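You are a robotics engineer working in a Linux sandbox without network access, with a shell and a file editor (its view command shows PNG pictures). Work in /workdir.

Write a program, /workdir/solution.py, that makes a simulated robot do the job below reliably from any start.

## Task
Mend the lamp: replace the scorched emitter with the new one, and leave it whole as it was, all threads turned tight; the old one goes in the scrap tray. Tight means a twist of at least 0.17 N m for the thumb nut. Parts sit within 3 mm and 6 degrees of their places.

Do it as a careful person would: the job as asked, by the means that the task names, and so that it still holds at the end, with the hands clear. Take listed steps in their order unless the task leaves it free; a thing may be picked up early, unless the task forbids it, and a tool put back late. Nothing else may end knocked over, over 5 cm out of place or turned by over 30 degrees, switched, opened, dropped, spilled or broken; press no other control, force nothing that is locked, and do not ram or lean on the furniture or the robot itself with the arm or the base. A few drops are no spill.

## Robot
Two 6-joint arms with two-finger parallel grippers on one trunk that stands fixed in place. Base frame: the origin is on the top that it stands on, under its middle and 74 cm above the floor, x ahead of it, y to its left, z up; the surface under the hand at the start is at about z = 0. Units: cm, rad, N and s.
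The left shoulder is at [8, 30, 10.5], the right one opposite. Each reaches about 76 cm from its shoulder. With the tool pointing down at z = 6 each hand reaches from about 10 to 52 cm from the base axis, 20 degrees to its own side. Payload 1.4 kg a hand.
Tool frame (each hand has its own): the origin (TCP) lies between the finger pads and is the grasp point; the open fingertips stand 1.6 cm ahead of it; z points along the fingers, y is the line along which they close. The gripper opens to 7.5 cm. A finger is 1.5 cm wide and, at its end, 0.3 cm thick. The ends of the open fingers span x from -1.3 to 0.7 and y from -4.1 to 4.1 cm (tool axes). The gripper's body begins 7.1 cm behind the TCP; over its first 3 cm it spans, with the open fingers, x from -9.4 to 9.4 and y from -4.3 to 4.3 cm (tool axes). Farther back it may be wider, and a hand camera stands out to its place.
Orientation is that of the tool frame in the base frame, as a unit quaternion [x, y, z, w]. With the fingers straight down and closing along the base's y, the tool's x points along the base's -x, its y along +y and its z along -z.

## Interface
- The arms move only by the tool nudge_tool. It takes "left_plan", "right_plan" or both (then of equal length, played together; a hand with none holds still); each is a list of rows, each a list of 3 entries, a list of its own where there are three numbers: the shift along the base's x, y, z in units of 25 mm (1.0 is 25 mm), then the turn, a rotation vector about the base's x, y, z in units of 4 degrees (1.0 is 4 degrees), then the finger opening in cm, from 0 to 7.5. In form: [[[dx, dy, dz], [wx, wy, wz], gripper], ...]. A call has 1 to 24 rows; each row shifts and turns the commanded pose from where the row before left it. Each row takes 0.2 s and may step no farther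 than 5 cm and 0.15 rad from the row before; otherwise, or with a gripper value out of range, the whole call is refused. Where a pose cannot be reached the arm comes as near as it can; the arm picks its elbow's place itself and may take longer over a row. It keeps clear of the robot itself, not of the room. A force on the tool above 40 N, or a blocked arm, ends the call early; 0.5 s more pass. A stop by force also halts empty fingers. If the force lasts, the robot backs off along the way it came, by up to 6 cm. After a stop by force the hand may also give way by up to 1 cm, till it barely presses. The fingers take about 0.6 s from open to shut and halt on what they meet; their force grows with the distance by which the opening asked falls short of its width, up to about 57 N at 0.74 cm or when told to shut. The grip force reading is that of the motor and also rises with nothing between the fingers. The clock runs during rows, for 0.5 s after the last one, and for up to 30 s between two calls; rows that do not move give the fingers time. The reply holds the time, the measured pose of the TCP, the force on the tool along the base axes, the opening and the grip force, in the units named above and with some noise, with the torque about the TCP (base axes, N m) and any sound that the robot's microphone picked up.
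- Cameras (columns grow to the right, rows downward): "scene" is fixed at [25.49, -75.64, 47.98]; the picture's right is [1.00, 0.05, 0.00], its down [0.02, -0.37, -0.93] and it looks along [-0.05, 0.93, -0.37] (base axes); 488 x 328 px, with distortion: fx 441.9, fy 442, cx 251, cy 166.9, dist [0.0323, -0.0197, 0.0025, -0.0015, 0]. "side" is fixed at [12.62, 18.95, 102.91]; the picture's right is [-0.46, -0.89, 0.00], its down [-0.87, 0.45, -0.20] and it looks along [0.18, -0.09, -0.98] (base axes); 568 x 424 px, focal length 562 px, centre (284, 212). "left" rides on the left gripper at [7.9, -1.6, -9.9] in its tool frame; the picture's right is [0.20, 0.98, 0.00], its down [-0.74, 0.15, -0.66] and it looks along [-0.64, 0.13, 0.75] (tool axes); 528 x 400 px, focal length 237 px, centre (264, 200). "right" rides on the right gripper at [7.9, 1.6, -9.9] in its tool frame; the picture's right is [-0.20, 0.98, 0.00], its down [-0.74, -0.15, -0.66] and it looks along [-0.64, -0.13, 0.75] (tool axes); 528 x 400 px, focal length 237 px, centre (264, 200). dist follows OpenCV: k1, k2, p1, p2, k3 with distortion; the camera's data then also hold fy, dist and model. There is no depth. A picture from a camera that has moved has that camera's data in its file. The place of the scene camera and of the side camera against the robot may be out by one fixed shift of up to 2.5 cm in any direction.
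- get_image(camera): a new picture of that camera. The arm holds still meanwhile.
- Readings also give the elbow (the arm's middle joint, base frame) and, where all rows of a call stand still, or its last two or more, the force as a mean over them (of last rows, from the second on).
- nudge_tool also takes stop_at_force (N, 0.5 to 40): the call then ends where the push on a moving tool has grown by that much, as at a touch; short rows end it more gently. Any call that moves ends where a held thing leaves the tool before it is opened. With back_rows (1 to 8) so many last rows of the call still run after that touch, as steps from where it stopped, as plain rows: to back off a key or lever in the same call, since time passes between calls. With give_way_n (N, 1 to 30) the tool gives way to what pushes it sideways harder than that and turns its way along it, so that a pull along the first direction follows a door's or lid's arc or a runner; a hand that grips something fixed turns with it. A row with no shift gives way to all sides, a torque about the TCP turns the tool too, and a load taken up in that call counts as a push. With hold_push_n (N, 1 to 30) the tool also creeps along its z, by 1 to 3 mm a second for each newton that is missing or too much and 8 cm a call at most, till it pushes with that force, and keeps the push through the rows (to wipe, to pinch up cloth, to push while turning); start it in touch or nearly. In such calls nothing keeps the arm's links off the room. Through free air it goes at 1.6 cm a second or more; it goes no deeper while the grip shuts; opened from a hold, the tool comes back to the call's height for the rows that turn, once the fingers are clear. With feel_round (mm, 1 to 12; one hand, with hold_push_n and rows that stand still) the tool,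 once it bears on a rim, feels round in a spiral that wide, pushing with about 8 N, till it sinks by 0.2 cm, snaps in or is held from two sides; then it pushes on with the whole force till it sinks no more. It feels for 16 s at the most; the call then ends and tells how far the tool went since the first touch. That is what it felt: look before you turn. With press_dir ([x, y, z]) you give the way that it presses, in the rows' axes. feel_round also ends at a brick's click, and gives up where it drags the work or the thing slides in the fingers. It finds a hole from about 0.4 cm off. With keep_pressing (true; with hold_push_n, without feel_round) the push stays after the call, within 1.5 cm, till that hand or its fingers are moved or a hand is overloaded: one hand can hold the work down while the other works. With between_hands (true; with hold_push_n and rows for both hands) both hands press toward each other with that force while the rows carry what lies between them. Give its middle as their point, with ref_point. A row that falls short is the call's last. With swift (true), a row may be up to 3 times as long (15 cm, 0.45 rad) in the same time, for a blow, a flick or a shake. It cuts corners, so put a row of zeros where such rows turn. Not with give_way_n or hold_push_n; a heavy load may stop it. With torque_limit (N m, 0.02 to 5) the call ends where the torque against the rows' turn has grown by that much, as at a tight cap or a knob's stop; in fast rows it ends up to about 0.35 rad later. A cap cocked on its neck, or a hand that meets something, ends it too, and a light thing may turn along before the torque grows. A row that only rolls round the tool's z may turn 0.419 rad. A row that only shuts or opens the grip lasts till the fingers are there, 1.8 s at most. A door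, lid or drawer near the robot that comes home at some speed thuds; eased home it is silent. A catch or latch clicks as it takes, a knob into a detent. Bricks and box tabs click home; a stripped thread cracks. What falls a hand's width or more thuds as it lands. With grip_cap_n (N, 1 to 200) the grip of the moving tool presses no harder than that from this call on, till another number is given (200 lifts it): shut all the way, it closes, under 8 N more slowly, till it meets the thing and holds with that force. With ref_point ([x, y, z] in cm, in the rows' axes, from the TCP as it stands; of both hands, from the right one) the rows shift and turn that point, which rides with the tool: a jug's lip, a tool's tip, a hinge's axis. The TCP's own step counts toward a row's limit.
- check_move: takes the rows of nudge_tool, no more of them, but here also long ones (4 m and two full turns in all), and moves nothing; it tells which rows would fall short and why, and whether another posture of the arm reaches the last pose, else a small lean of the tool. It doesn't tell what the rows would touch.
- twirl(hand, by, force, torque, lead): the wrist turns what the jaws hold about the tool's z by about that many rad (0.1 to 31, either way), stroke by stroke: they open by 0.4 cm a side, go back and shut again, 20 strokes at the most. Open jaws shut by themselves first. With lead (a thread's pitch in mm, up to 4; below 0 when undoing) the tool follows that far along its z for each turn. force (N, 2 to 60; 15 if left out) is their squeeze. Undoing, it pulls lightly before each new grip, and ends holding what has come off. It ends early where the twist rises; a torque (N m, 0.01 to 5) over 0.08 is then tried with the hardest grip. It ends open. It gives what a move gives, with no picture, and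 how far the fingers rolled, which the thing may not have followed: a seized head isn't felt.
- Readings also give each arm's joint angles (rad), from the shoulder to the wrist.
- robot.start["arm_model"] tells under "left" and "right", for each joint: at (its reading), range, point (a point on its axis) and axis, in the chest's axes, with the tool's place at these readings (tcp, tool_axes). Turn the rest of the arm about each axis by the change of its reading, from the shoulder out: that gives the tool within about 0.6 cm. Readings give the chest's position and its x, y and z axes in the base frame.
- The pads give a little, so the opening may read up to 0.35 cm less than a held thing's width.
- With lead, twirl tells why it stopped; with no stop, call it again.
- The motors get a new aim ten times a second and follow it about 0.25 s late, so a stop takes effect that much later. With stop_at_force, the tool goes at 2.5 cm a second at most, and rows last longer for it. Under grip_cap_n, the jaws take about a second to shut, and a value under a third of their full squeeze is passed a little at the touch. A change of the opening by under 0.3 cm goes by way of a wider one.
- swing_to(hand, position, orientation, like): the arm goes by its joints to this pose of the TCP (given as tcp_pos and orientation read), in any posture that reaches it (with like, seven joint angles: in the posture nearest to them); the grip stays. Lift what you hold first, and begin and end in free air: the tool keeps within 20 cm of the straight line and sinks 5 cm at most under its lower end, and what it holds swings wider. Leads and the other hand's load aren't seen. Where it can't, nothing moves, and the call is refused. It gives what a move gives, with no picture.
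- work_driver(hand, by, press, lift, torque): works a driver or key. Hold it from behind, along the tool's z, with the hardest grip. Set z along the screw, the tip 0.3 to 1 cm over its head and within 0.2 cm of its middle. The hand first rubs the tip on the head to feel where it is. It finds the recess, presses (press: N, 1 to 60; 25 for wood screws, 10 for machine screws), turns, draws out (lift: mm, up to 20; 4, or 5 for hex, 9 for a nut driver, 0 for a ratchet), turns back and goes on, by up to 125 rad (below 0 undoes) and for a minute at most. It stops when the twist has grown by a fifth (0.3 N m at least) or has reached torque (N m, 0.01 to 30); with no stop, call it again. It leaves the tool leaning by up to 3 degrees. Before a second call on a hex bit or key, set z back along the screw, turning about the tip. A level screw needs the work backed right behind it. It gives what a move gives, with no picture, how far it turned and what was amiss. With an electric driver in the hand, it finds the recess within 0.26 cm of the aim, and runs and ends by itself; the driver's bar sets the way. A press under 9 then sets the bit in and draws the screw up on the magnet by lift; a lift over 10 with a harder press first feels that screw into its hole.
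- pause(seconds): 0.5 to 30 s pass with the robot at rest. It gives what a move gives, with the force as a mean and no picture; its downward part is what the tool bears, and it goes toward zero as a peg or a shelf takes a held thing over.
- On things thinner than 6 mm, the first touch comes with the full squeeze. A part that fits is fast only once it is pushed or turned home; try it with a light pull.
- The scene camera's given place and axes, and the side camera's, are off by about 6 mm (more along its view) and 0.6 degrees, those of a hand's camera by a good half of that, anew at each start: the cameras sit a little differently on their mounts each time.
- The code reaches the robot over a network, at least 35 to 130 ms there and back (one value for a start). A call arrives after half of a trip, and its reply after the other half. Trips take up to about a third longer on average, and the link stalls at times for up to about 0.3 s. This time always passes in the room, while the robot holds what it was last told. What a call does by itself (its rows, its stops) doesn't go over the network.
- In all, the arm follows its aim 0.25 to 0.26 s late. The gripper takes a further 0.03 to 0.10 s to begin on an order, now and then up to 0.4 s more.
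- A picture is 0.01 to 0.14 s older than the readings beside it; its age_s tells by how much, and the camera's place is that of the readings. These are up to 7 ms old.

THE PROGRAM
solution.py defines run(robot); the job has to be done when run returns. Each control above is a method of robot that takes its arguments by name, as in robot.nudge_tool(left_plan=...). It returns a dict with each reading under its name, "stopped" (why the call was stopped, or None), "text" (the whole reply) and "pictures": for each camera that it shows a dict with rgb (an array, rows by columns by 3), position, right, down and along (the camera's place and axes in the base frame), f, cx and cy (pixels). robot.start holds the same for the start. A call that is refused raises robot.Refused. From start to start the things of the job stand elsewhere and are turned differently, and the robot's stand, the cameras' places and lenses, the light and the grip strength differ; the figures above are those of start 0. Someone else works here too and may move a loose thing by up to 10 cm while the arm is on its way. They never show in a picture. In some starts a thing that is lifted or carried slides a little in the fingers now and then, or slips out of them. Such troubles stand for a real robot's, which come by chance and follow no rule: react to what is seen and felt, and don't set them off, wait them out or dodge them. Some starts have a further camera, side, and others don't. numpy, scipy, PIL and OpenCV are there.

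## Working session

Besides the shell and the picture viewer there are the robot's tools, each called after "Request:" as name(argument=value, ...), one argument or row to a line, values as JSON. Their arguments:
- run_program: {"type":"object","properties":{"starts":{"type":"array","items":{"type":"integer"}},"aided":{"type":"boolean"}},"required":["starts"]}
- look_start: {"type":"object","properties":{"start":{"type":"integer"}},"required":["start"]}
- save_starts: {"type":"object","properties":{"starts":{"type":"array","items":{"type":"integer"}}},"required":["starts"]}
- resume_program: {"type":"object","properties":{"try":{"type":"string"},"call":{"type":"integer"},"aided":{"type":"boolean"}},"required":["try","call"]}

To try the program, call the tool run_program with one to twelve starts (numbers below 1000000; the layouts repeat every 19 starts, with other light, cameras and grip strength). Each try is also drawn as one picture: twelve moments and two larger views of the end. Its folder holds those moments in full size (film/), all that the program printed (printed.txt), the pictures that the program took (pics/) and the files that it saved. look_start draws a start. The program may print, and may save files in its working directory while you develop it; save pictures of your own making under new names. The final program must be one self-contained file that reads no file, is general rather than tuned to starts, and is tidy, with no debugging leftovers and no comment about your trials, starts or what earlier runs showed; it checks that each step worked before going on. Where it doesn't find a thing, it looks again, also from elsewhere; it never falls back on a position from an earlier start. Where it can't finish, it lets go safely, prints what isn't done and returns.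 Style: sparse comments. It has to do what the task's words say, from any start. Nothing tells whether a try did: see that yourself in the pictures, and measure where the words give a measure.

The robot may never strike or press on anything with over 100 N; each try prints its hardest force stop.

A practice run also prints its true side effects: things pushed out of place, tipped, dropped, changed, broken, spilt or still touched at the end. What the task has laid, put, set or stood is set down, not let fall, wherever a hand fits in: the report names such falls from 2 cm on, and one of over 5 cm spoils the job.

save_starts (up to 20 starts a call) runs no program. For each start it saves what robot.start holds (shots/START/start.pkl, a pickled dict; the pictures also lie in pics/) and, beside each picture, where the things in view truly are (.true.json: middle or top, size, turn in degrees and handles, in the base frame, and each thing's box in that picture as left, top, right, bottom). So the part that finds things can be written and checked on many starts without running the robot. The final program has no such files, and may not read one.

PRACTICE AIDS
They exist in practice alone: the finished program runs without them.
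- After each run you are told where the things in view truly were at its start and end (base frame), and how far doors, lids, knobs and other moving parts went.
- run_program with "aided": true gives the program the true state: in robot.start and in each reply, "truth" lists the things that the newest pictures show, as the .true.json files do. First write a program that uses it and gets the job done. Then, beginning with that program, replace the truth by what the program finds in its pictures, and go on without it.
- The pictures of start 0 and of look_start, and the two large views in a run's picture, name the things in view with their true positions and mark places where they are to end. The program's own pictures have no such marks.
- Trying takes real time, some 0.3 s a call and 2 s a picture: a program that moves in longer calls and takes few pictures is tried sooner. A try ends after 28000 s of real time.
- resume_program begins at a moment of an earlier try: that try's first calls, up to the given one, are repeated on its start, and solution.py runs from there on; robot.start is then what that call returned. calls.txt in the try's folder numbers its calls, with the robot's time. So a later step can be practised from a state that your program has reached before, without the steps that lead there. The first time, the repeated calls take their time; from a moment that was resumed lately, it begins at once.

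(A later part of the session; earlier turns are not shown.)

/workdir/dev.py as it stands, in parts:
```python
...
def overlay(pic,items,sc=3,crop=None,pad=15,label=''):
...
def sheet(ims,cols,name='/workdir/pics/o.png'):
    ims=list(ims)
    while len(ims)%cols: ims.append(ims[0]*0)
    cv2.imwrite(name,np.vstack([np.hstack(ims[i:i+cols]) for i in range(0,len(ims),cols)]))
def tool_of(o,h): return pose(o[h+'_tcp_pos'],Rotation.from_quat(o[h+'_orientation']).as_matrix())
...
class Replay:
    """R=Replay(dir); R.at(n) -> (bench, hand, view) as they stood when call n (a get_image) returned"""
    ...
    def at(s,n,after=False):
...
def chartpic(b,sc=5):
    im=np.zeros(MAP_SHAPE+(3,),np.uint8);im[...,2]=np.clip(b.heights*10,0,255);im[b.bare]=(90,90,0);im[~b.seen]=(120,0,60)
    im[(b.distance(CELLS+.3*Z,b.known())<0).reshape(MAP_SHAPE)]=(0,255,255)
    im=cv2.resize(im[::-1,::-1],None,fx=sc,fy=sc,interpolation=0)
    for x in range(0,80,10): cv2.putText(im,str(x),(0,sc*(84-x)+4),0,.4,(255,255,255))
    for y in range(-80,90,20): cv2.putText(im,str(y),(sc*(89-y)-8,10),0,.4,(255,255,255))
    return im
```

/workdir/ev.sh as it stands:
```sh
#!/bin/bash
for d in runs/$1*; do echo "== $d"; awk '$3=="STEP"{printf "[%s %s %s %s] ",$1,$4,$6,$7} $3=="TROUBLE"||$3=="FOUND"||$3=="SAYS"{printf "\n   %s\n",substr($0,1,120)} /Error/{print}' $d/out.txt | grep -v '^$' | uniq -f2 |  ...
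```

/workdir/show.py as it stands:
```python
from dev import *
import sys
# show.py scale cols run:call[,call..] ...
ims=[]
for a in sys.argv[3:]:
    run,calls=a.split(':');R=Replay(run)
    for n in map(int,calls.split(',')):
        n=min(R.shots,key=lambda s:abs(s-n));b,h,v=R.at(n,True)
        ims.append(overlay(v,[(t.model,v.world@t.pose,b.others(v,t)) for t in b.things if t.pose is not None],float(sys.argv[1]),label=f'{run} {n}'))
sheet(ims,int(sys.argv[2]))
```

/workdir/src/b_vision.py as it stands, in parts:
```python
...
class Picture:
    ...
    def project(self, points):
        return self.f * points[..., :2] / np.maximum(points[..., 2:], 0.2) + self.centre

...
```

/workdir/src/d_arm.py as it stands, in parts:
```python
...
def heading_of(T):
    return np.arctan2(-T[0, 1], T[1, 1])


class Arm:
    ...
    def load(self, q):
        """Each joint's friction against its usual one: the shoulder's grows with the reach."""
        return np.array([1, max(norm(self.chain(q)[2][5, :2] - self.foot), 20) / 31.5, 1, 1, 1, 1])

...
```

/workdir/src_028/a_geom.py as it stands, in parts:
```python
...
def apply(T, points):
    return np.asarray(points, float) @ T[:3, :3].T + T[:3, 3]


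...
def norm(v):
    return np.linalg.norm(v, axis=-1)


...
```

Request:
run_program(
  starts=[209,210,212,215,216,217,218,220,222,223],
  aided=true,
)

```text
start 209: the program ran to its end; ended at 424 s after 193 calls; force stops 0; side effects: none; picture: runs/030_start209/film.png
truly, at the start (base frame, cm): new emitter middle [20.9, 11.8, 0.6], turned 94.0 degrees; window frame middle [33.8, 19.5, 6.7], turned -90.0 degrees; thumb nut middle [33.8, 22.9, 7.9], turned -90.0 degrees; thumb nut middle [33.8, 16.1, 7.9], turned -90.0 degrees; scorched emitter middle [33.8, 19.5, 5.6], turned -90.0 degrees; lamp scrap top [34.8, -9.5, 0.4], turned -90.0 degrees; dosing tip middle [40.8, -35.3, 2.6], turned -90.0 degrees; dosing tip middle [40.8, -39.5, 2.6], turned -90.0 degrees; check valve middle [30.8, -34.5, 1.5], turned -90.0 degrees; tip board middle [40.8, -39.5, 0.9], turned -90.0 degrees; check valve middle [31.4, -39.5, 1.5], turned -90.0 degrees; dosing tip middle [40.8, -43.7, 2.6], turned -90.0 degrees; check valve middle [30.8, -44.5, 1.5], turned -90.0 degrees; leaflet middle [62.5, 28.1, 13.3], turned -74.0 degrees; scrap tray middle [34.8, -9.5, 1.5], turned -90.0 degrees; leaflet middle [62.7, -62.5, 13.3], turned -90.0 degrees
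truly, at the end (base frame, cm): new emitter middle [20.9, 11.8, 0.6], turned 94.0 degrees; window frame middle [31.7, 31.3, 1.4], turned 171.0 degrees; thumb nut middle [32.0, 32.2, 0.8], turned 75.0 degrees; thumb nut middle [30.5, 8.1, 1.2], turned 133.0 degrees; scorched emitter middle [34.5, -9.2, 1.0], turned -79.0 degrees; check valve middle [31.4, -39.5, 1.5], turned -90.0 degrees; check valve middle [30.8, -34.5, 1.5], turned -90.0 degrees; check valve middle [30.8, -44.5, 1.5], turned -90.0 degrees; dosing tip middle [40.8, -39.5, 2.6], turned -90.0 degrees; dosing tip middle [40.8, -35.3, 2.6], turned -90.0 degrees; dosing tip middle [40.8, -43.7, 2.6], turned -90.0 degrees; tip board middle [40.8, -39.5, 0.9], turned -90.0 degrees; scrap tray middle [34.8, -9.5, 1.5], turned -90.0 degrees; leaflet middle [62.7, -62.5, 13.3], turned -90.0 degrees; leaflet middle [62.5, 28.1, 13.3], turned -74.0 degrees
FAILED                ~~~~~~~~~~~~~~~~~~~~~~~~~~~~~~~~~~~~^~~~~~~~~~~~~~~~~~~~~~~~~~~~~~~
TypeError: can't multiply sequence by non-int of type 'numpy.bool'

start 210: the program ran to its end; ended at 196 s after 87 calls; force stops 0; side effects: none; picture: runs/030_start210/film.png
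truly, at the start (base frame, cm): new emitter middle [34.2, -22.4, 0.6], turned 10.0 degrees; window frame middle [33.8, -10.5, 6.7], turned -90.0 degrees; thumb nut middle [33.8, -7.1, 7.9], turned -90.0 degrees; thumb nut middle [33.8, -13.9, 7.9], turned -90.0 degrees; lamp scrap top [33.6, -35.7, 0.4], turned -64.0 degrees; scrap tray middle [33.6, -35.7, 1.5], turned -64.0 degrees; leaflet middle [55.6, -2.7, 13.3], turned -73.0 degrees; dosing tip middle [40.8, -65.3, 2.6], turned -90.0 degrees; tip board middle [40.8, -69.5, 0.9], turned -90.0 degrees
truly, at the end (base frame, cm): new emitter middle [34.2, -22.4, 0.6], turned 10.0 degrees; window frame middle [33.8, -10.5, 6.7], turned -90.0 degrees; thumb nut middle [32.7, -8.1, 8.0], turned 56.0 degrees; thumb nut middle [33.8, -13.9, 7.9], turned -90.0 degrees; scorched emitter middle [33.8, -10.5, 5.6], turned -90.0 degrees; lamp scrap top [33.6, -35.7, 0.4], turned -64.0 degrees; leaflet middle [55.6, -2.7, 13.3], turned -73.0 degrees; scrap tray middle [33.6, -35.7, 1.5], turned -64.0 degrees
FAILED                ~~~~~~~~~~~~~~~~~~~~~~~~~~~~~~~~~~~~^~~~~~~~~~~~~~~~~~~~~~~~~~~~~~~
TypeError: can't multiply sequence by non-int of type 'numpy.bool'

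start 212: the program ran to its end; ended at 329 s after 146 calls; force stops 0; side effects: none; picture: runs/030_start212/film.png
truly, at the start (base frame, cm): new emitter middle [13.8, -13.4, 0.6], turned 50.0 degrees; window frame middle [28.8, -5.5, 6.7], turned -90.0 degrees; thumb nut middle [28.8, -2.1, 7.9], turned -90.0 degrees; thumb nut middle [28.8, -8.9, 7.9], turned -90.0 degrees; scorched emitter middle [28.8, -5.5, 5.6], turned -90.0 degrees; lamp scrap top [36.3, -19.2, 0.4], turned 24.0 degrees; scrap tray middle [36.3, -19.2, 1.5], turned 24.0 degrees; leaflet middle [59.7, -5.3, 13.3], turned -94.0 degrees; check valve middle [25.8, -59.5, 1.5], turned -90.0 degrees; tip board middle [35.8, -64.5, 0.9], turned -90.0 degrees; check valve middle [26.4, -64.5, 1.5], turned -90.0 degrees; check valve middle [25.8, -69.5, 1.5], turned -90.0 degrees
truly, at the end (base frame, cm): new emitter middle [13.8, -13.4, 0.6], turned 50.0 degrees; window frame middle [32.6, -36.9, 0.5], turned -118.0 degrees; thumb nut middle [17.9, -4.5, 0.8], turned 32.0 degrees; thumb nut middle [21.3, -17.5, 0.8], turned 108.0 degrees; scorched emitter middle [28.8, -5.5, 5.6], turned -90.0 degrees; lamp scrap top [36.3, -19.3, 0.4], turned 25.0 degrees; scrap tray middle [36.3, -19.3, 1.5], turned 25.0 degrees; leaflet middle [59.7, -5.3, 13.3], turned -94.0 degrees
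FAILED                ~~~~~~~~~~~~~~~~~~~~~~~~~~~~~~~~~~~~^~~~~~~~~~~~~~~~~~~~~~~~~~~~~~~
TypeError: can't multiply sequence by non-int of type 'numpy.bool'

start 215: the program ran to its end; ended at 329 s after 145 calls; force stops 0; side effects: none; picture: runs/030_start215/film.png
truly, at the start (base frame, cm): new emitter middle [20.3, 7.8, 0.6], turned 89.0 degrees; window frame middle [33.8, 19.5, 6.7], turned -90.0 degrees; thumb nut middle [33.8, 22.9, 7.9], turned -90.0 degrees; thumb nut middle [33.8, 16.1, 7.9], turned -90.0 degrees; scorched emitter middle [33.8, 19.5, 5.6], turned -90.0 degrees; dosing tip middle [40.8, -35.3, 2.6], turned -90.0 degrees; dosing tip middle [40.8, -39.5, 2.6], turned -90.0 degrees; check valve middle [30.8, -34.5, 1.5], turned -90.0 degrees; tip board middle [40.8, -39.5, 0.9], turned -90.0 degrees; check valve middle [31.4, -39.5, 1.5], turned -90.0 degrees; dosing tip middle [40.8, -43.7, 2.6], turned -90.0 degrees; check valve middle [30.8, -44.5, 1.5], turned -90.0 degrees; scrap tray middle [34.8, -9.5, 1.5], turned -90.0 degrees; leaflet middle [62.1, 6.9, 13.3], turned -74.0 degrees; leaflet middle [62.7, -62.5, 13.3], turned -90.0 degrees
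truly, at the end (base frame, cm): new emitter middle [20.3, 7.8, 0.6], turned 89.0 degrees; window frame middle [28.5, 40.8, 0.5], turned -52.0 degrees; thumb nut middle [33.7, 30.5, 0.8], turned 86.0 degrees; thumb nut middle [22.7, 17.2, 0.8], turned 66.0 degrees; scorched emitter middle [33.8, 19.5, 5.6], turned -90.0 degrees; check valve middle [31.4, -39.5, 1.5], turned -90.0 degrees; check valve middle [30.8, -44.5, 1.5], turned -90.0 degrees; check valve middle [30.8, -34.5, 1.5], turned -90.0 degrees; dosing tip middle [40.8, -39.5, 2.6], turned -90.0 degrees; dosing tip middle [40.8, -43.7, 2.6], turned -90.0 degrees; dosing tip middle [40.8, -35.3, 2.6], turned -90.0 degrees; tip board middle [40.8, -39.5, 0.9], turned -90.0 degrees; scrap tray middle [34.8, -9.5, 1.5], turned -90.0 degrees; leaflet middle [62.1, 6.9, 13.3], turned -74.0 degrees; leaflet middle [62.7, -62.5, 13.3], turned -90.0 degrees
FAILED                ~~~~~~~~~~~~~~~~~~~~~~~~~~~~~~~~~~~~^~~~~~~~~~~~~~~~~~~~~~~~~~~~~~~
TypeError: can't multiply sequence by non-int of type 'numpy.bool'

start 216: the program ran to its end; ended at 323 s after 139 calls; force stops 0; side effects: none; picture: runs/030_start216/film.png
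truly, at the start (base frame, cm): new emitter middle [20.3, -13.7, 0.6], turned 155.0 degrees; window frame middle [28.8, -5.5, 6.7], turned -90.0 degrees; thumb nut middle [28.8, -2.1, 7.9], turned -90.0 degrees; thumb nut middle [28.8, -8.9, 7.9], turned -90.0 degrees; scorched emitter middle [28.8, -5.5, 5.6], turned -90.0 degrees; lamp scrap top [30.9, -28.0, 0.4], turned -153.0 degrees; scrap tray middle [30.9, -28.0, 1.5], turned -153.0 degrees; leaflet middle [59.7, -13.1, 13.3], turned -91.0 degrees; check valve middle [25.8, -59.5, 1.5], turned -90.0 degrees; tip board middle [35.8, -64.5, 0.9], turned -90.0 degrees; check valve middle [26.4, -64.5, 1.5], turned -90.0 degrees; check valve middle [25.8, -69.5, 1.5], turned -90.0 degrees
truly, at the end (base frame, cm): new emitter middle [20.3, -13.7, 0.6], turned 155.0 degrees; window frame middle [28.8, -5.5, 6.7], turned -90.0 degrees; thumb nut middle [26.6, 5.8, 0.8], turned 94.0 degrees; thumb nut middle [23.9, -7.5, 1.2], turned 80.0 degrees; scorched emitter middle [28.8, -5.5, 5.6], turned -90.0 degrees; lamp scrap top [30.9, -28.0, 0.4], turned -153.0 degrees; scrap tray middle [30.9, -28.0, 1.5], turned -153.0 degrees; leaflet middle [59.7, -13.1, 13.3], turned -91.0 degrees
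FAILED                ~~~~~~~~~~~~~~~~~~~~~~~~~~~~~~~~~~~~^~~~~~~~~~~~~~~~~~~~~~~~~~~~~~~
TypeError: can't multiply sequence by non-int of type 'numpy.bool'

start 217: the program ran to its end; ended at 371 s after 163 calls; force stops 0; side effects: none; picture: runs/030_start217/film.png
truly, at the start (base frame, cm): new emitter middle [18.5, 13.6, 0.6], turned 22.0 degrees; window frame middle [33.8, 19.5, 6.7], turned -90.0 degrees; thumb nut middle [33.8, 22.9, 7.9], turned -90.0 degrees; thumb nut middle [33.8, 16.1, 7.9], turned -90.0 degrees; scorched emitter middle [33.8, 19.5, 5.6], turned -90.0 degrees; lamp scrap top [34.8, -9.5, 0.4], turned -90.0 degrees; dosing tip middle [40.8, -35.3, 2.6], turned -90.0 degrees; dosing tip middle [40.8, -39.5, 2.6], turned -90.0 degrees; check valve middle [30.8, -34.5, 1.5], turned -90.0 degrees; tip board middle [40.8, -39.5, 0.9], turned -90.0 degrees; leaflet middle [55.9, 22.2, 13.3], turned -84.0 degrees; check valve middle [31.4, -39.5, 1.5], turned -90.0 degrees; dosing tip middle [40.8, -43.7, 2.6], turned -90.0 degrees; check valve middle [30.8, -44.5, 1.5], turned -90.0 degrees; scrap tray middle [34.8, -9.5, 1.5], turned -90.0 degrees; leaflet middle [62.7, -62.5, 13.3], turned -90.0 degrees
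truly, at the end (base frame, cm): new emitter middle [18.5, 13.6, 0.6], turned 22.0 degrees; window frame middle [42.9, 22.2, 0.5], turned -90.0 degrees; thumb nut middle [33.0, 32.4, 0.8], turned 81.0 degrees; thumb nut middle [22.4, 6.2, 0.8], turned 28.0 degrees; scorched emitter middle [33.8, 19.5, 5.6], turned -90.0 degrees; lamp scrap top [34.8, -9.5, 0.4], turned -90.0 degrees; check valve middle [31.4, -39.5, 1.5], turned -90.0 degrees; check valve middle [30.8, -44.5, 1.5], turned -90.0 degrees; check valve middle [30.8, -34.5, 1.5], turned -90.0 degrees; dosing tip middle [40.8, -39.5, 2.6], turned -90.0 degrees; dosing tip middle [40.8, -43.7, 2.6], turned -90.0 degrees; dosing tip middle [40.8, -35.3, 2.6], turned -90.0 degrees; tip board middle [40.8, -39.5, 0.9], turned -90.0 degrees; leaflet middle [60.0, 23.6, 13.3], turned -95.0 degrees; scrap tray middle [34.8, -9.5, 1.5], turned -90.0 degrees; leaflet middle [62.7, -62.5, 13.3], turned -90.0 degrees
FAILED                ~~~~~~~~~~~~~~~~~~~~~~~~~~~~~~~~~~~~^~~~~~~~~~~~~~~~~~~~~~~~~~~~~~~
TypeError: can't multiply sequence by non-int of type 'numpy.bool'

start 218: the program ran to its end; ended at 309 s after 135 calls; force stops 0; side effects: none; picture: runs/030_start218/film.png
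truly, at the start (base frame, cm): new emitter middle [40.6, -4.9, 0.6], turned -85.0 degrees; window frame middle [28.8, -5.5, 6.7], turned -90.0 degrees; thumb nut middle [28.8, -2.1, 7.9], turned -90.0 degrees; thumb nut middle [28.8, -8.9, 7.9], turned -90.0 degrees; lamp scrap top [24.3, -24.6, 0.4], turned -6.0 degrees; scrap tray middle [24.3, -24.6, 1.5], turned -6.0 degrees; leaflet middle [58.0, -11.1, 13.3], turned -85.0 degrees; check valve middle [25.8, -59.5, 1.5], turned -90.0 degrees; tip board middle [35.8, -64.5, 0.9], turned -90.0 degrees; check valve middle [26.4, -64.5, 1.5], turned -90.0 degrees; check valve middle [25.8, -69.5, 1.5], turned -90.0 degrees
truly, at the end (base frame, cm): new emitter middle [40.6, -4.9, 0.6], turned -85.0 degrees; window frame middle [28.8, -5.5, 6.7], turned -90.0 degrees; thumb nut middle [18.4, -4.6, 0.8], turned 11.0 degrees; thumb nut middle [36.1, -19.4, 0.8], turned 51.0 degrees; scorched emitter middle [28.8, -5.5, 5.6], turned -90.0 degrees; lamp scrap top [24.3, -24.6, 0.4], turned -6.0 degrees; scrap tray middle [24.3, -24.6, 1.5], turned -6.0 degrees; leaflet middle [58.0, -11.1, 13.3], turned -85.0 degrees
FAILED                ~~~~~~~~~~~~~~~~~~~~~~~~~~~~~~~~~~~~^~~~~~~~~~~~~~~~~~~~~~~~~~~~~~~
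TypeError: can't multiply sequence by non-int of type 'numpy.bool'

start 220: the program ran to its end; ended at 316 s after 137 calls; force stops 0; side effects: none; picture: runs/030_start220/film.png
truly, at the start (base frame, cm): new emitter middle [39.0, 28.8, 0.6], turned 58.0 degrees; window frame middle [33.8, 19.5, 6.7], turned -90.0 degrees; thumb nut middle [33.8, 22.9, 7.9], turned -90.0 degrees; thumb nut middle [33.8, 16.1, 7.9], turned -90.0 degrees; scorched emitter middle [33.8, 19.5, 5.6], turned -90.0 degrees; lamp scrap top [34.8, -9.5, 0.4], turned -90.0 degrees; dosing tip middle [40.8, -35.3, 2.6], turned -90.0 degrees; dosing tip middle [40.8, -39.5, 2.6], turned -90.0 degrees; check valve middle [30.8, -34.5, 1.5], turned -90.0 degrees; tip board middle [40.8, -39.5, 0.9], turned -90.0 degrees; check valve middle [31.4, -39.5, 1.5], turned -90.0 degrees; dosing tip middle [40.8, -43.7, 2.6], turned -90.0 degrees; check valve middle [30.8, -44.5, 1.5], turned -90.0 degrees; scrap tray middle [34.8, -9.5, 1.5], turned -90.0 degrees; leaflet middle [64.6, 17.8, 13.3], turned -82.0 degrees; leaflet middle [62.7, -62.5, 13.3], turned -90.0 degrees
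truly, at the end (base frame, cm): new emitter middle [39.0, 28.8, 0.6], turned 58.0 degrees; window frame middle [33.8, 19.5, 6.7], turned -90.0 degrees; thumb nut middle [31.6, 32.1, 0.8], turned 81.0 degrees; thumb nut middle [25.7, 14.1, 1.2], turned 79.0 degrees; scorched emitter middle [33.8, 19.5, 5.6], turned -90.0 degrees; check valve middle [31.4, -39.5, 1.5], turned -90.0 degrees; check valve middle [30.8, -44.5, 1.5], turned -90.0 degrees; check valve middle [30.8, -34.5, 1.5], turned -90.0 degrees; dosing tip middle [40.8, -39.5, 2.6], turned -90.0 degrees; dosing tip middle [40.8, -43.7, 2.6], turned -90.0 degrees; dosing tip middle [40.8, -35.3, 2.6], turned -90.0 degrees; tip board middle [40.8, -39.5, 0.9], turned -90.0 degrees; leaflet middle [64.6, 17.8, 13.3], turned -82.0 degrees; scrap tray middle [34.8, -9.5, 1.5], turned -90.0 degrees; leaflet middle [62.7, -62.5, 13.3], turned -90.0 degrees
FAILED                ~~~~~~~~~~~~~~~~~~~~~~~~~~~~~~~~~~~~^~~~~~~~~~~~~~~~~~~~~~~~~~~~~~~
TypeError: can't multiply sequence by non-int of type 'numpy.bool'

start 222: the program ran to its end; ended at 322 s after 133 calls; force stops 0; side effects: none; picture: runs/030_start222/film.png
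truly, at the start (base frame, cm): new emitter middle [39.5, 4.0, 0.6], turned 105.0 degrees; window frame middle [33.8, 19.5, 6.7], turned -90.0 degrees; thumb nut middle [33.8, 22.9, 7.9], turned -90.0 degrees; thumb nut middle [33.8, 16.1, 7.9], turned -90.0 degrees; scorched emitter middle [33.8, 19.5, 5.6], turned -90.0 degrees; lamp scrap top [34.8, -9.5, 0.4], turned -90.0 degrees; dosing tip middle [40.8, -35.3, 2.6], turned -90.0 degrees; dosing tip middle [40.8, -39.5, 2.6], turned -90.0 degrees; check valve middle [30.8, -34.5, 1.5], turned -90.0 degrees; leaflet middle [55.8, 28.7, 13.3], turned -89.0 degrees; tip board middle [40.8, -39.5, 0.9], turned -90.0 degrees; check valve middle [31.4, -39.5, 1.5], turned -90.0 degrees; dosing tip middle [40.8, -43.7, 2.6], turned -90.0 degrees; check valve middle [30.8, -44.5, 1.5], turned -90.0 degrees; scrap tray middle [34.8, -9.5, 1.5], turned -90.0 degrees; leaflet middle [62.7, -62.5, 13.3], turned -90.0 degrees
truly, at the end (base frame, cm): new emitter middle [39.5, 4.0, 0.6], turned 105.0 degrees; window frame middle [33.8, 19.5, 6.7], turned -91.0 degrees; thumb nut middle [33.8, 34.5, 0.8], turned 66.0 degrees; thumb nut middle [22.4, 11.2, 0.8], turned 29.0 degrees; scorched emitter middle [33.8, 19.5, 5.6], turned -90.0 degrees; lamp scrap top [34.8, -9.5, 0.4], turned -90.0 degrees; check valve middle [31.4, -39.5, 1.5], turned -90.0 degrees; check valve middle [30.8, -34.5, 1.5], turned -90.0 degrees; check valve middle [30.8, -44.5, 1.5], turned -90.0 degrees; dosing tip middle [40.8, -39.5, 2.6], turned -90.0 degrees; dosing tip middle [40.8, -35.3, 2.6], turned -90.0 degrees; dosing tip middle [40.8, -43.7, 2.6], turned -90.0 degrees; tip board middle [40.8, -39.5, 0.9], turned -90.0 degrees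; leaflet middle [55.8, 28.7, 13.3], turned -89.0 degrees; scrap tray middle [34.8, -9.5, 1.5], turned -90.0 degrees; leaflet middle [62.7, -62.5, 13.3], turned -90.0 degrees
FAILED                ~~~~~~~~~~~~~~~~~~~~~~~~~~~~~~~~~~~~^~~~~~~~~~~~~~~~~~~~~~~~~~~~~~~
TypeError: can't multiply sequence by non-int of type 'numpy.bool'

start 223: the program ran to its end; ended at 374 s after 165 calls; force stops 0; side effects: none; picture: runs/030_start223/film.png
truly, at the start (base frame, cm): new emitter middle [21.7, 15.6, 0.6], turned -114.0 degrees; window frame middle [33.8, 19.5, 6.7], turned -90.0 degrees; thumb nut middle [33.8, 22.9, 7.9], turned -90.0 degrees; thumb nut middle [33.8, 16.1, 7.9], turned -90.0 degrees; scorched emitter middle [33.8, 19.5, 5.6], turned -90.0 degrees; lamp scrap top [31.7, -7.3, 0.4], turned -170.0 degrees; dosing tip middle [40.8, -35.3, 2.6], turned -90.0 degrees; dosing tip middle [40.8, -39.5, 2.6], turned -90.0 degrees; check valve middle [30.8, -34.5, 1.5], turned -90.0 degrees; tip board middle [40.8, -39.5, 0.9], turned -90.0 degrees; check valve middle [31.4, -39.5, 1.5], turned -90.0 degrees; dosing tip middle [40.8, -43.7, 2.6], turned -90.0 degrees; leaflet middle [54.5, 18.2, 13.3], turned -93.0 degrees; check valve middle [30.8, -44.5, 1.5], turned -90.0 degrees; scrap tray middle [31.7, -7.3, 1.5], turned -170.0 degrees; leaflet middle [62.7, -62.5, 13.3], turned -90.0 degrees
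truly, at the end (base frame, cm): new emitter middle [21.7, 15.6, 0.6], turned -114.0 degrees; window frame middle [30.3, 38.4, 0.5], turned -59.0 degrees; thumb nut middle [33.8, 27.5, 1.3], turned -79.0 degrees; thumb nut middle [21.5, 6.9, 0.8], turned 22.0 degrees; scorched emitter middle [33.8, 19.5, 5.6], turned -90.0 degrees; lamp scrap top [31.7, -7.3, 0.4], turned -170.0 degrees; check valve middle [31.4, -39.5, 1.5], turned -90.0 degrees; check valve middle [30.8, -44.5, 1.5], turned -90.0 degrees; check valve middle [30.8, -34.5, 1.5], turned -90.0 degrees; dosing tip middle [40.8, -39.5, 2.6], turned -90.0 degrees; leaflet middle [54.5, 18.2, 13.3], turned -93.0 degrees; dosing tip middle [40.8, -43.7, 2.6], turned -90.0 degrees; dosing tip middle [40.8, -35.3, 2.6], turned -90.0 degrees; tip board middle [40.8, -39.5, 0.9], turned -90.0 degrees; scrap tray middle [31.7, -7.3, 1.5], turned -170.0 degrees; leaflet middle [62.7, -62.5, 13.3], turned -90.0 degrees
FAILED                ~~~~~~~~~~~~~~~~~~~~~~~~~~~~~~~~~~~~^~~~~~~~~~~~~~~~~~~~~~~~~~~~~~~
TypeError: can't multiply sequence by non-int of type 'numpy.bool'
```

```bash
cd /workdir; ./ev.sh 030 12 | grep -v TypeError | cut -c1-130; awk '$1>=138' runs/030_start217/out.txt | grep -v 'False' | cut -c1-130 | uniq -w 12 | head -30; python3 - <<'E'
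from dev import *
R=Replay('030_start217');print(R.L[R.shots[-1]][2]['truth'])
E
```

```text
== runs/030_start209
[27 take the first] 
   78 182 TROUBLE DROPPED the thumb nut at [32.94 31.67  6.33]
   82 190 FOUND thumb nut [33.05 31.61  0.  ] 86 0
[82 take the second] 
   132 310 TROUBLE DROPPED the thumb nut at [34.25 12.45  9.66]
   144 336 FOUND thumb nut [31.96  8.19  1.23] -46 90
[144 lift the window] 
   155 353 TROUBLE DROPPED the window frame at [36.01 24.01 10.61]
   172 385 FOUND window frame [32.88 30.92  0.95] -99 20
== runs/030_start210
[24 take the first] 
   71 170 TROUBLE DROPPED the thumb nut at [33.57 -8.38 10.72]
   75 177 FOUND thumb nut [33.74 -8.48  7.2 ] 129 0
== runs/030_start212
[24 take the first] [75 take the second] 
   124 294 TROUBLE DROPPED the thumb nut at [ 30.59 -12.57  10.97]
   128 301 FOUND thumb nut [ 21.24 -17.6    0.  ] 138 0
== runs/030_start215
[27 take the first] 
   73 175 TROUBLE DROPPED the thumb nut at [34.78 30.32  7.4 ]
   77 182 FOUND thumb nut [34.77 30.51  0.  ] 103 0
== runs/030_start216
[24 take the first] 
   72 172 TROUBLE DROPPED the thumb nut at [27.99 -0.61 11.12]
   76 179 FOUND thumb nut [26.69  5.55  0.  ] 148 0
[76 take the second] 
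   122 292 TROUBLE DROPPED the thumb nut at [26.25 -8.48 11.33]
   134 315 FOUND thumb nut [24.22 -7.71  0.33] 40 29
== runs/030_start217
[27 take the first] 
   73 174 TROUBLE DROPPED the thumb nut at [33.39 32.33  7.47]
   77 182 FOUND thumb nut [33.46 32.25  0.  ] 96 0
[77 take the second] [127 lift the window] 
   138 318 TROUBLE DROPPED the window frame at [36.62 21.98 10.97]
   158 364 FOUND window frame [43.32 21.87 -0.02] -1 0
== runs/030_start218
== runs/030_start220
[27 take the first] 
   77 180 TROUBLE DROPPED the thumb nut at [30.67 32.55  8.36]
   81 188 FOUND thumb nut [30.9  32.44  0.  ] 95 0
[81 take the second] 
   128 303 TROUBLE DROPPED the thumb nut at [26.53 14.16  8.02]
   132 310 FOUND thumb nut [25.83 14.18  1.23] 80 90
== runs/030_start222
[27 take the first] 
   74 182 TROUBLE DROPPED the thumb nut at [35.19 34.46  6.19]
   78 189 FOUND thumb nut [35.06 34.62  0.  ] 82 0
== runs/030_start223
[27 take the first] 
   72 172 TROUBLE DROPPED the thumb nut at [34.14 23.75 11.49]
   99 232 FOUND thumb nut [34.32 27.3   1.62] 2 146
138 318 TROUBLE DROPPED the window frame at [36.62 21.98 10.97]
140 320 judge window frame True 0.45 0.96 0.47 14 [30.64 22.59  2.11] 90
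148 335 judge window frame True 0.4 1.0 1.0 10 [53.95 45.14  1.21] 90
156 359 judge window frame True 0.67 0.92 0.96 72 [43.29 21.87 -0.06] 0
158 364 judge window frame True 0.74 0.84 0.99 80 [43.32 21.87  0.08] 0
158 364 FOUND window frame [43.32 21.87 -0.02] -1 0
158 364 STEP put the scorched emitter in the scrap tray
159 365 grip scorched emitter 0.12 1.4 [34.21 19.35  6.82] -1.58 0.0
161 369 judge scorched emitter True 0.54 0.93 0.99 42 [34.28 19.34  5.06] 0
Traceback (most recent call last):
  File "solution.py", line 1908, in run
    try: _run(Logged(robot))
         ~~~~^^^^^^^^^^^^^^^
  File "solution.py", line 1862, in run
    persist(worker, steps[0][1])
    ~~~~~~~^^^^^^^^^^^^^^^^^^^^^
  File "solution.py", line 1932, in persist
    return _persist(worker,action,tries)
  File "solution.py", line 1822, in persist
    return action()
  File "solution.py", line 1850, in <lambda>
  File "solution.py", line 1505, in discard
    self.pick(part)
    ~~~~~~~~~^^^^^^
  File "solution.py", line 1339, in pick
    self.sight(part, twins=fresh and attempt < 4)
    ~~~~~~~~~~^^^^^^^^^^^^^^^^^^^^^^^^^^^^^^^^^^^
  File "solution.py", line 1265, in sight
    fit = self.bench.track(thing, view, twins)
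[{'name': 'new emitter', 'centre': [18.5, 13.6, 0.6], 'size': [4.0, 3.6, 1.2], 'yaw': 22.0, 'tilt': 0, 'foot_top_z': [0.0, 1.2]}, {'name': 'window frame', 'centre': [42.9, 22.2, 0.5], 'size': [9.2, 4.4, 1.0], 'yaw': -90.0, 'tilt': 180, 'foot_top_z': [0.0, 1.0]}, {'name': 'thumb nut', 'centre': [33.0, 32.4, 0.8], 'size': [2.4, 2.4, 1.5], 'yaw': 81.0, 'tilt': 0, 'foot_top_z': [0.0, 1.5]}, {'name': 'thumb nut', 'centre': [22.4, 6.2, 0.8], 'size': [2.4, 2.4, 1.5], 'yaw': 28.0, 'tilt': 0, 'foot_top_z': [0.0, 1.5]}, {'name': 'scorched emitter', 'centre': [33.8, 19.5, 5.6], 'size': [4.0, 3.6, 1.2], 'yaw': -90.0, 'tilt': 0, 'foot_top_z': [5.0, 6.2]}, {'name': 'lamp scrap', 'top': [34.8, -9.5, 0.4], 'size': [9.4, 12.4], 'yaw': -90.0}, {'name': 'check valve', 'centre': [30.8, -34.5, 1.5], 'size': [1.4, 1.4, 3.0], 'yaw': -90.0, 'tilt': 0, 'foot_top_z': [0.0, 3.0]}, {'name': 'dosing tip', 'centre': [40.8, -39.5, 2.6], 'size': [1.1, 1.1, 3.2], 'yaw': -90.0, 'tilt': 0, 'foot_top_z': [1.0, 4.2]}, {'name': 'dosing tip', 'centre': [40.8, -35.3, 2.6], 'size': [1.1, 1.1, 3.2], 'yaw': -90.0, 'tilt': 0, 'foot_top_z': [1.0, 4.2]}, {'name': 'tip board', 'centre': [40.8, -39.5, 0.9], 'size': [12.8, 4.4, 1.7], 'yaw': -90.0, 'tilt': 0, 'foot_top_z': [0.0, 1.7]}, {'name': 'leaflet', 'centre': [60.0, 23.6, 13.3], 'size': [42.0, 19.3, 26.5], 'yaw': -95.0, 'tilt': 0, 'foot_top_z': [0.0, 26.5]}, {'name': 'scrap tray', 'centre': [34.8, -9.5, 1.5], 'size': [10.0, 13.0, 3.0], 'yaw': -90.0, 'tilt': 0, 'foot_top_z': [0.0, 3.0]}, {'name': 'leaflet', 'centre': [62.7, -62.5, 13.3], 'size': [42.0, 19.3, 26.5], 'yaw': -90.0, 'tilt': 0, 'foot_top_z': [0.0, 26.5]}]
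```

```bash
cd /workdir && cat > moved.py <<'E'
# moved.py run : when did things that were not held move (aided runs)
from dev import *
import sys
for d in sorted(glob.glob('runs/'+sys.argv[1]+'*')):
    L=load(d,pics=False);last={}
    for i,(n,k,o) in enumerate(L):
        for t in o.get('truth',[]) if n in('get_image','start') else []:
            if t['name'] in('leaflet','scrap tray') and t['centre'][1]>-55:
                c=np.array(t['centre']);p=last.get(t['name'])
                if p and norm(c-p[1])>0.25: print(d[-3:],t['name'],p[0],p[1],'->',i,c)
                last[t['name']]=(i,c)
E
python3 moved.py 030; python3 show.py 0.9 3 030_start217:146,148,150,152,154,158; python3 - <<'E'
from dev import *
R=Replay('030_start217')
for n in range(147,158,2): o=R.L[n][2];print(n,o['left_tcp_pos'],round(heading_of(tool_of(o,'left')),2),o['left_force'])
b,h,v=R.at(148,True);cv2.imwrite('pics/c.png',chartpic(b))
E
python3 show.py 0.9 3 030_start217:146,148,150,152,154,158
```

```text
217 leaflet 151 [56.1 22.2 13.4] -> 154 [60.  23.7 13.3]
147 [31.41, 23.42, 13.94] -0.2 [-2.8, 1.3, -1.9]
149 [46.9, 45.49, 15.41] -0.94 [-6.8, -1.3, -3.0]Traceback (most recent call last):
  File "<stdin>", line 3, in <module>
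KeyError: 'left_tcp_pos'
```

View /workdir/pics/o.png

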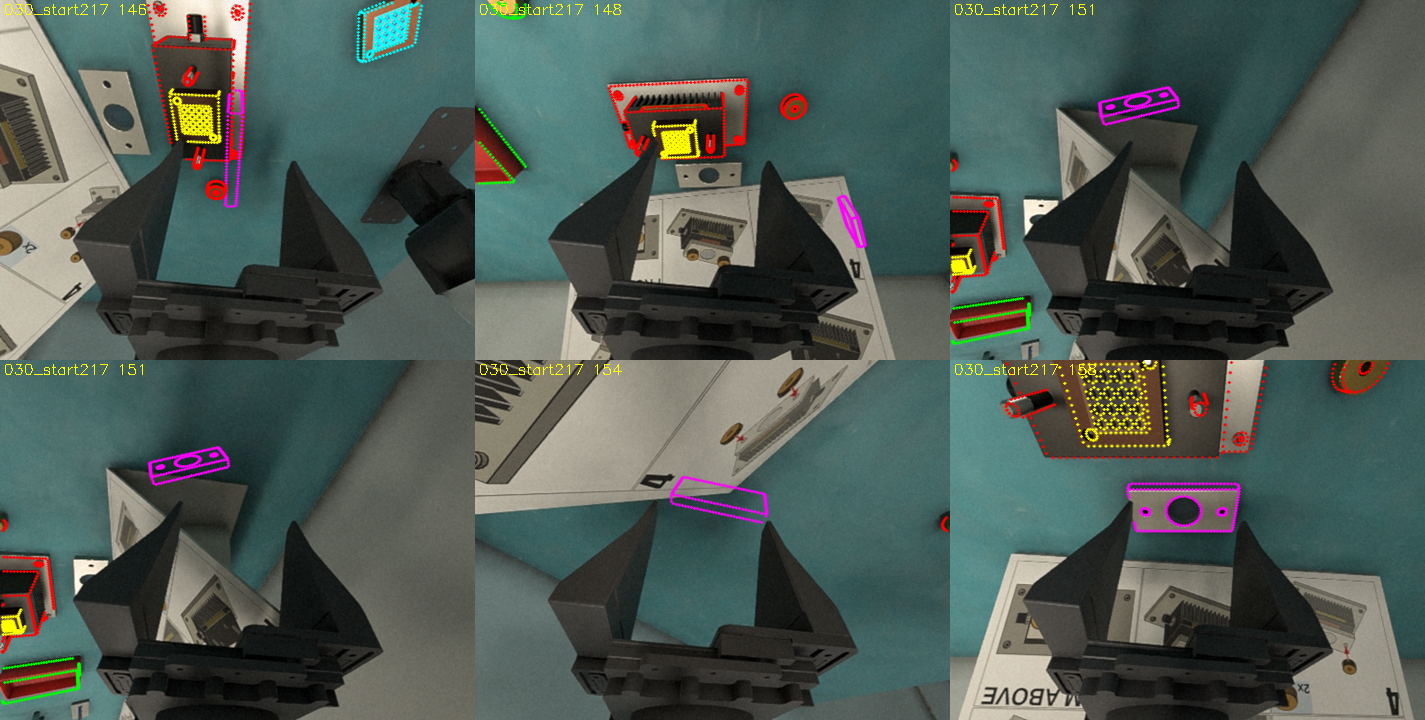

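View /workdir/pics/c.png

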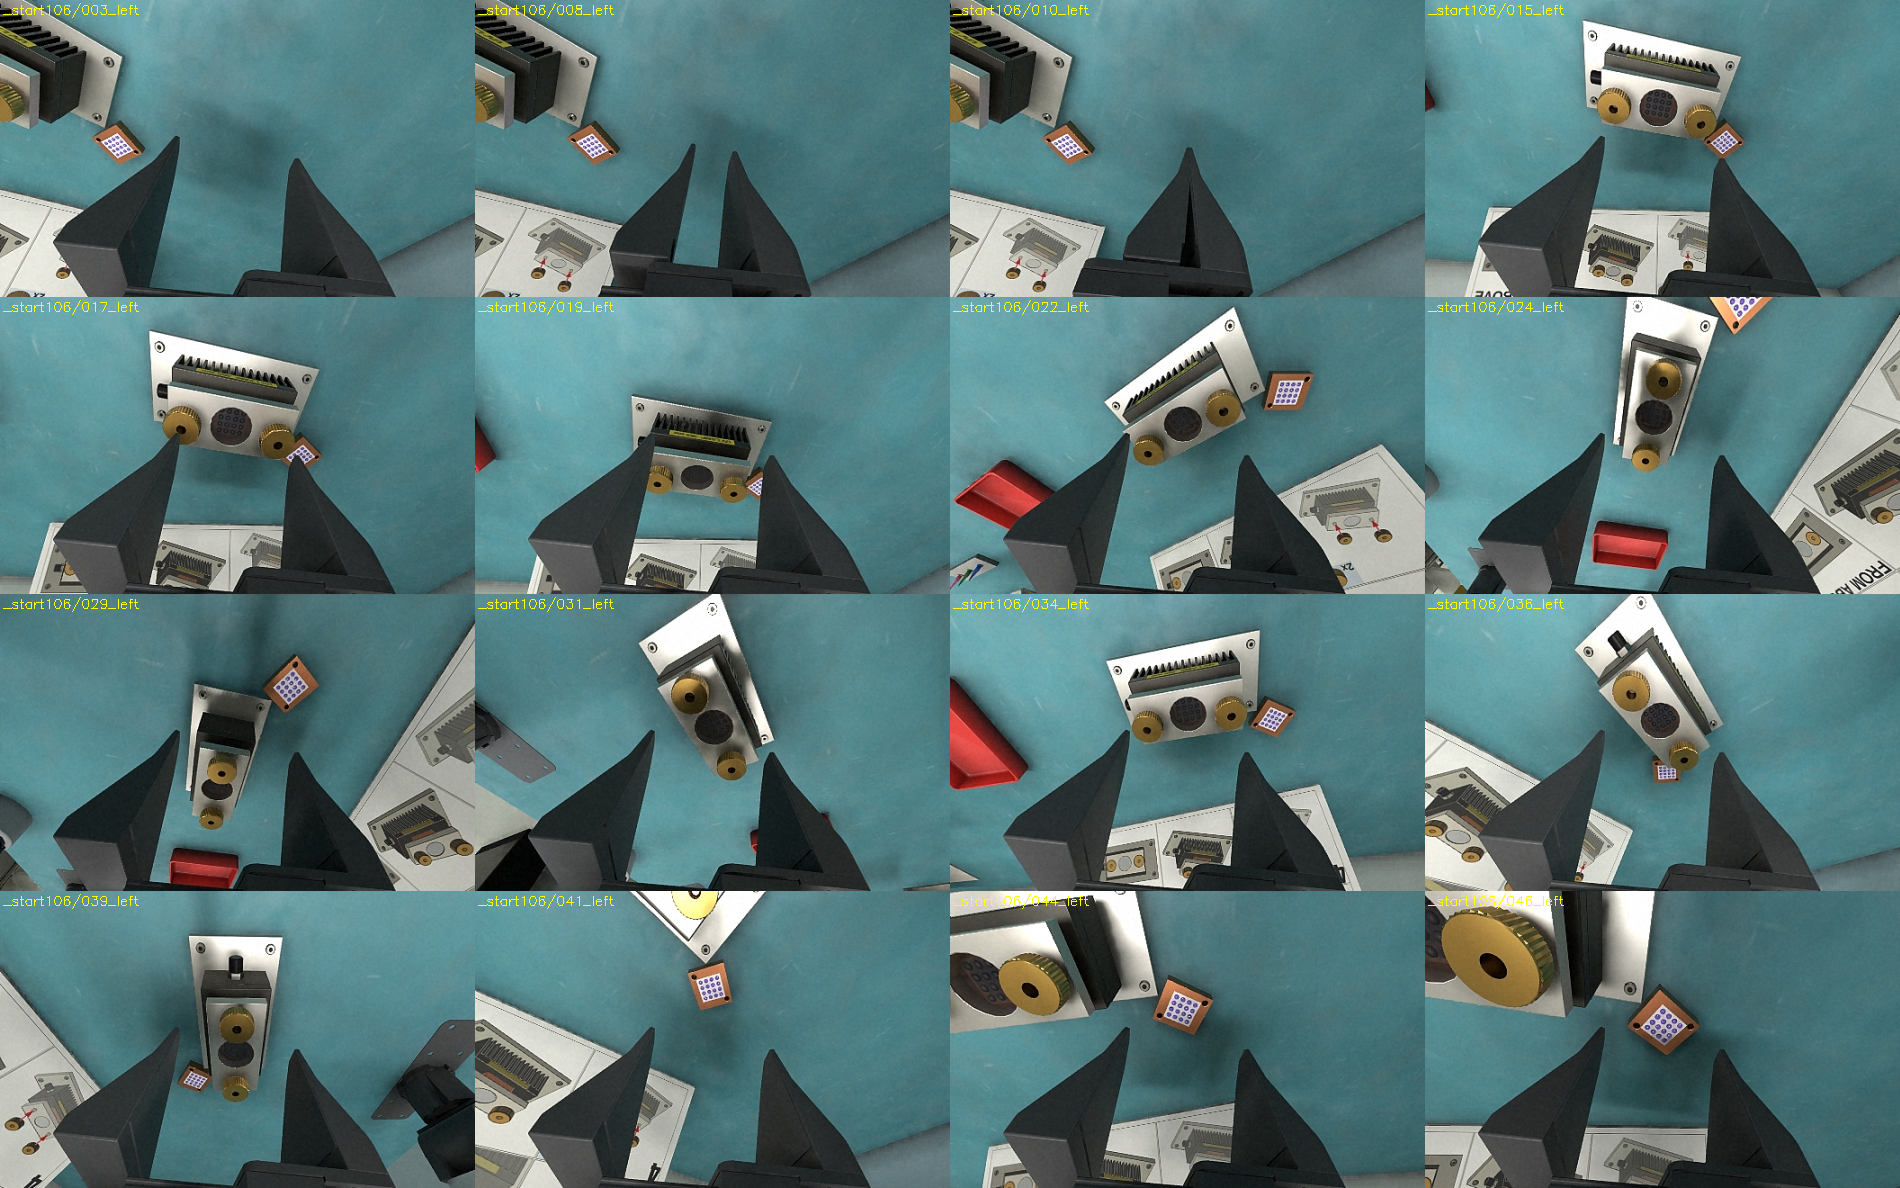

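```bash
cd /workdir && cat > y34.py <<'E'
from dev import *
ims=[]
for run,ns in (('030_start217',(146,156,158)),('030_start215',(141,)),('030_start212',(142,)),('030_start223',(161,))):
    R=Replay(run)
    for n in ns:
        n=min(R.shots,key=lambda s:abs(s-n));b,h,v=R.at(n,True);t=[t for t in R.L[n][2]['truth'] if t['name']=='window frame'][0]
        c=v.project(apply(v.world,t['centre']));a0=np.clip(c-(80,70),0,v.size-(160,140)).astype(int)
        ims.append(overlay(v,[],3,crop=[*a0,*(a0+(160,140))],label=f'{run} {n} tilt {t["tilt"]}'))
sheet(ims,3)
E
python3 y34.py
```

```text
(no output)
```

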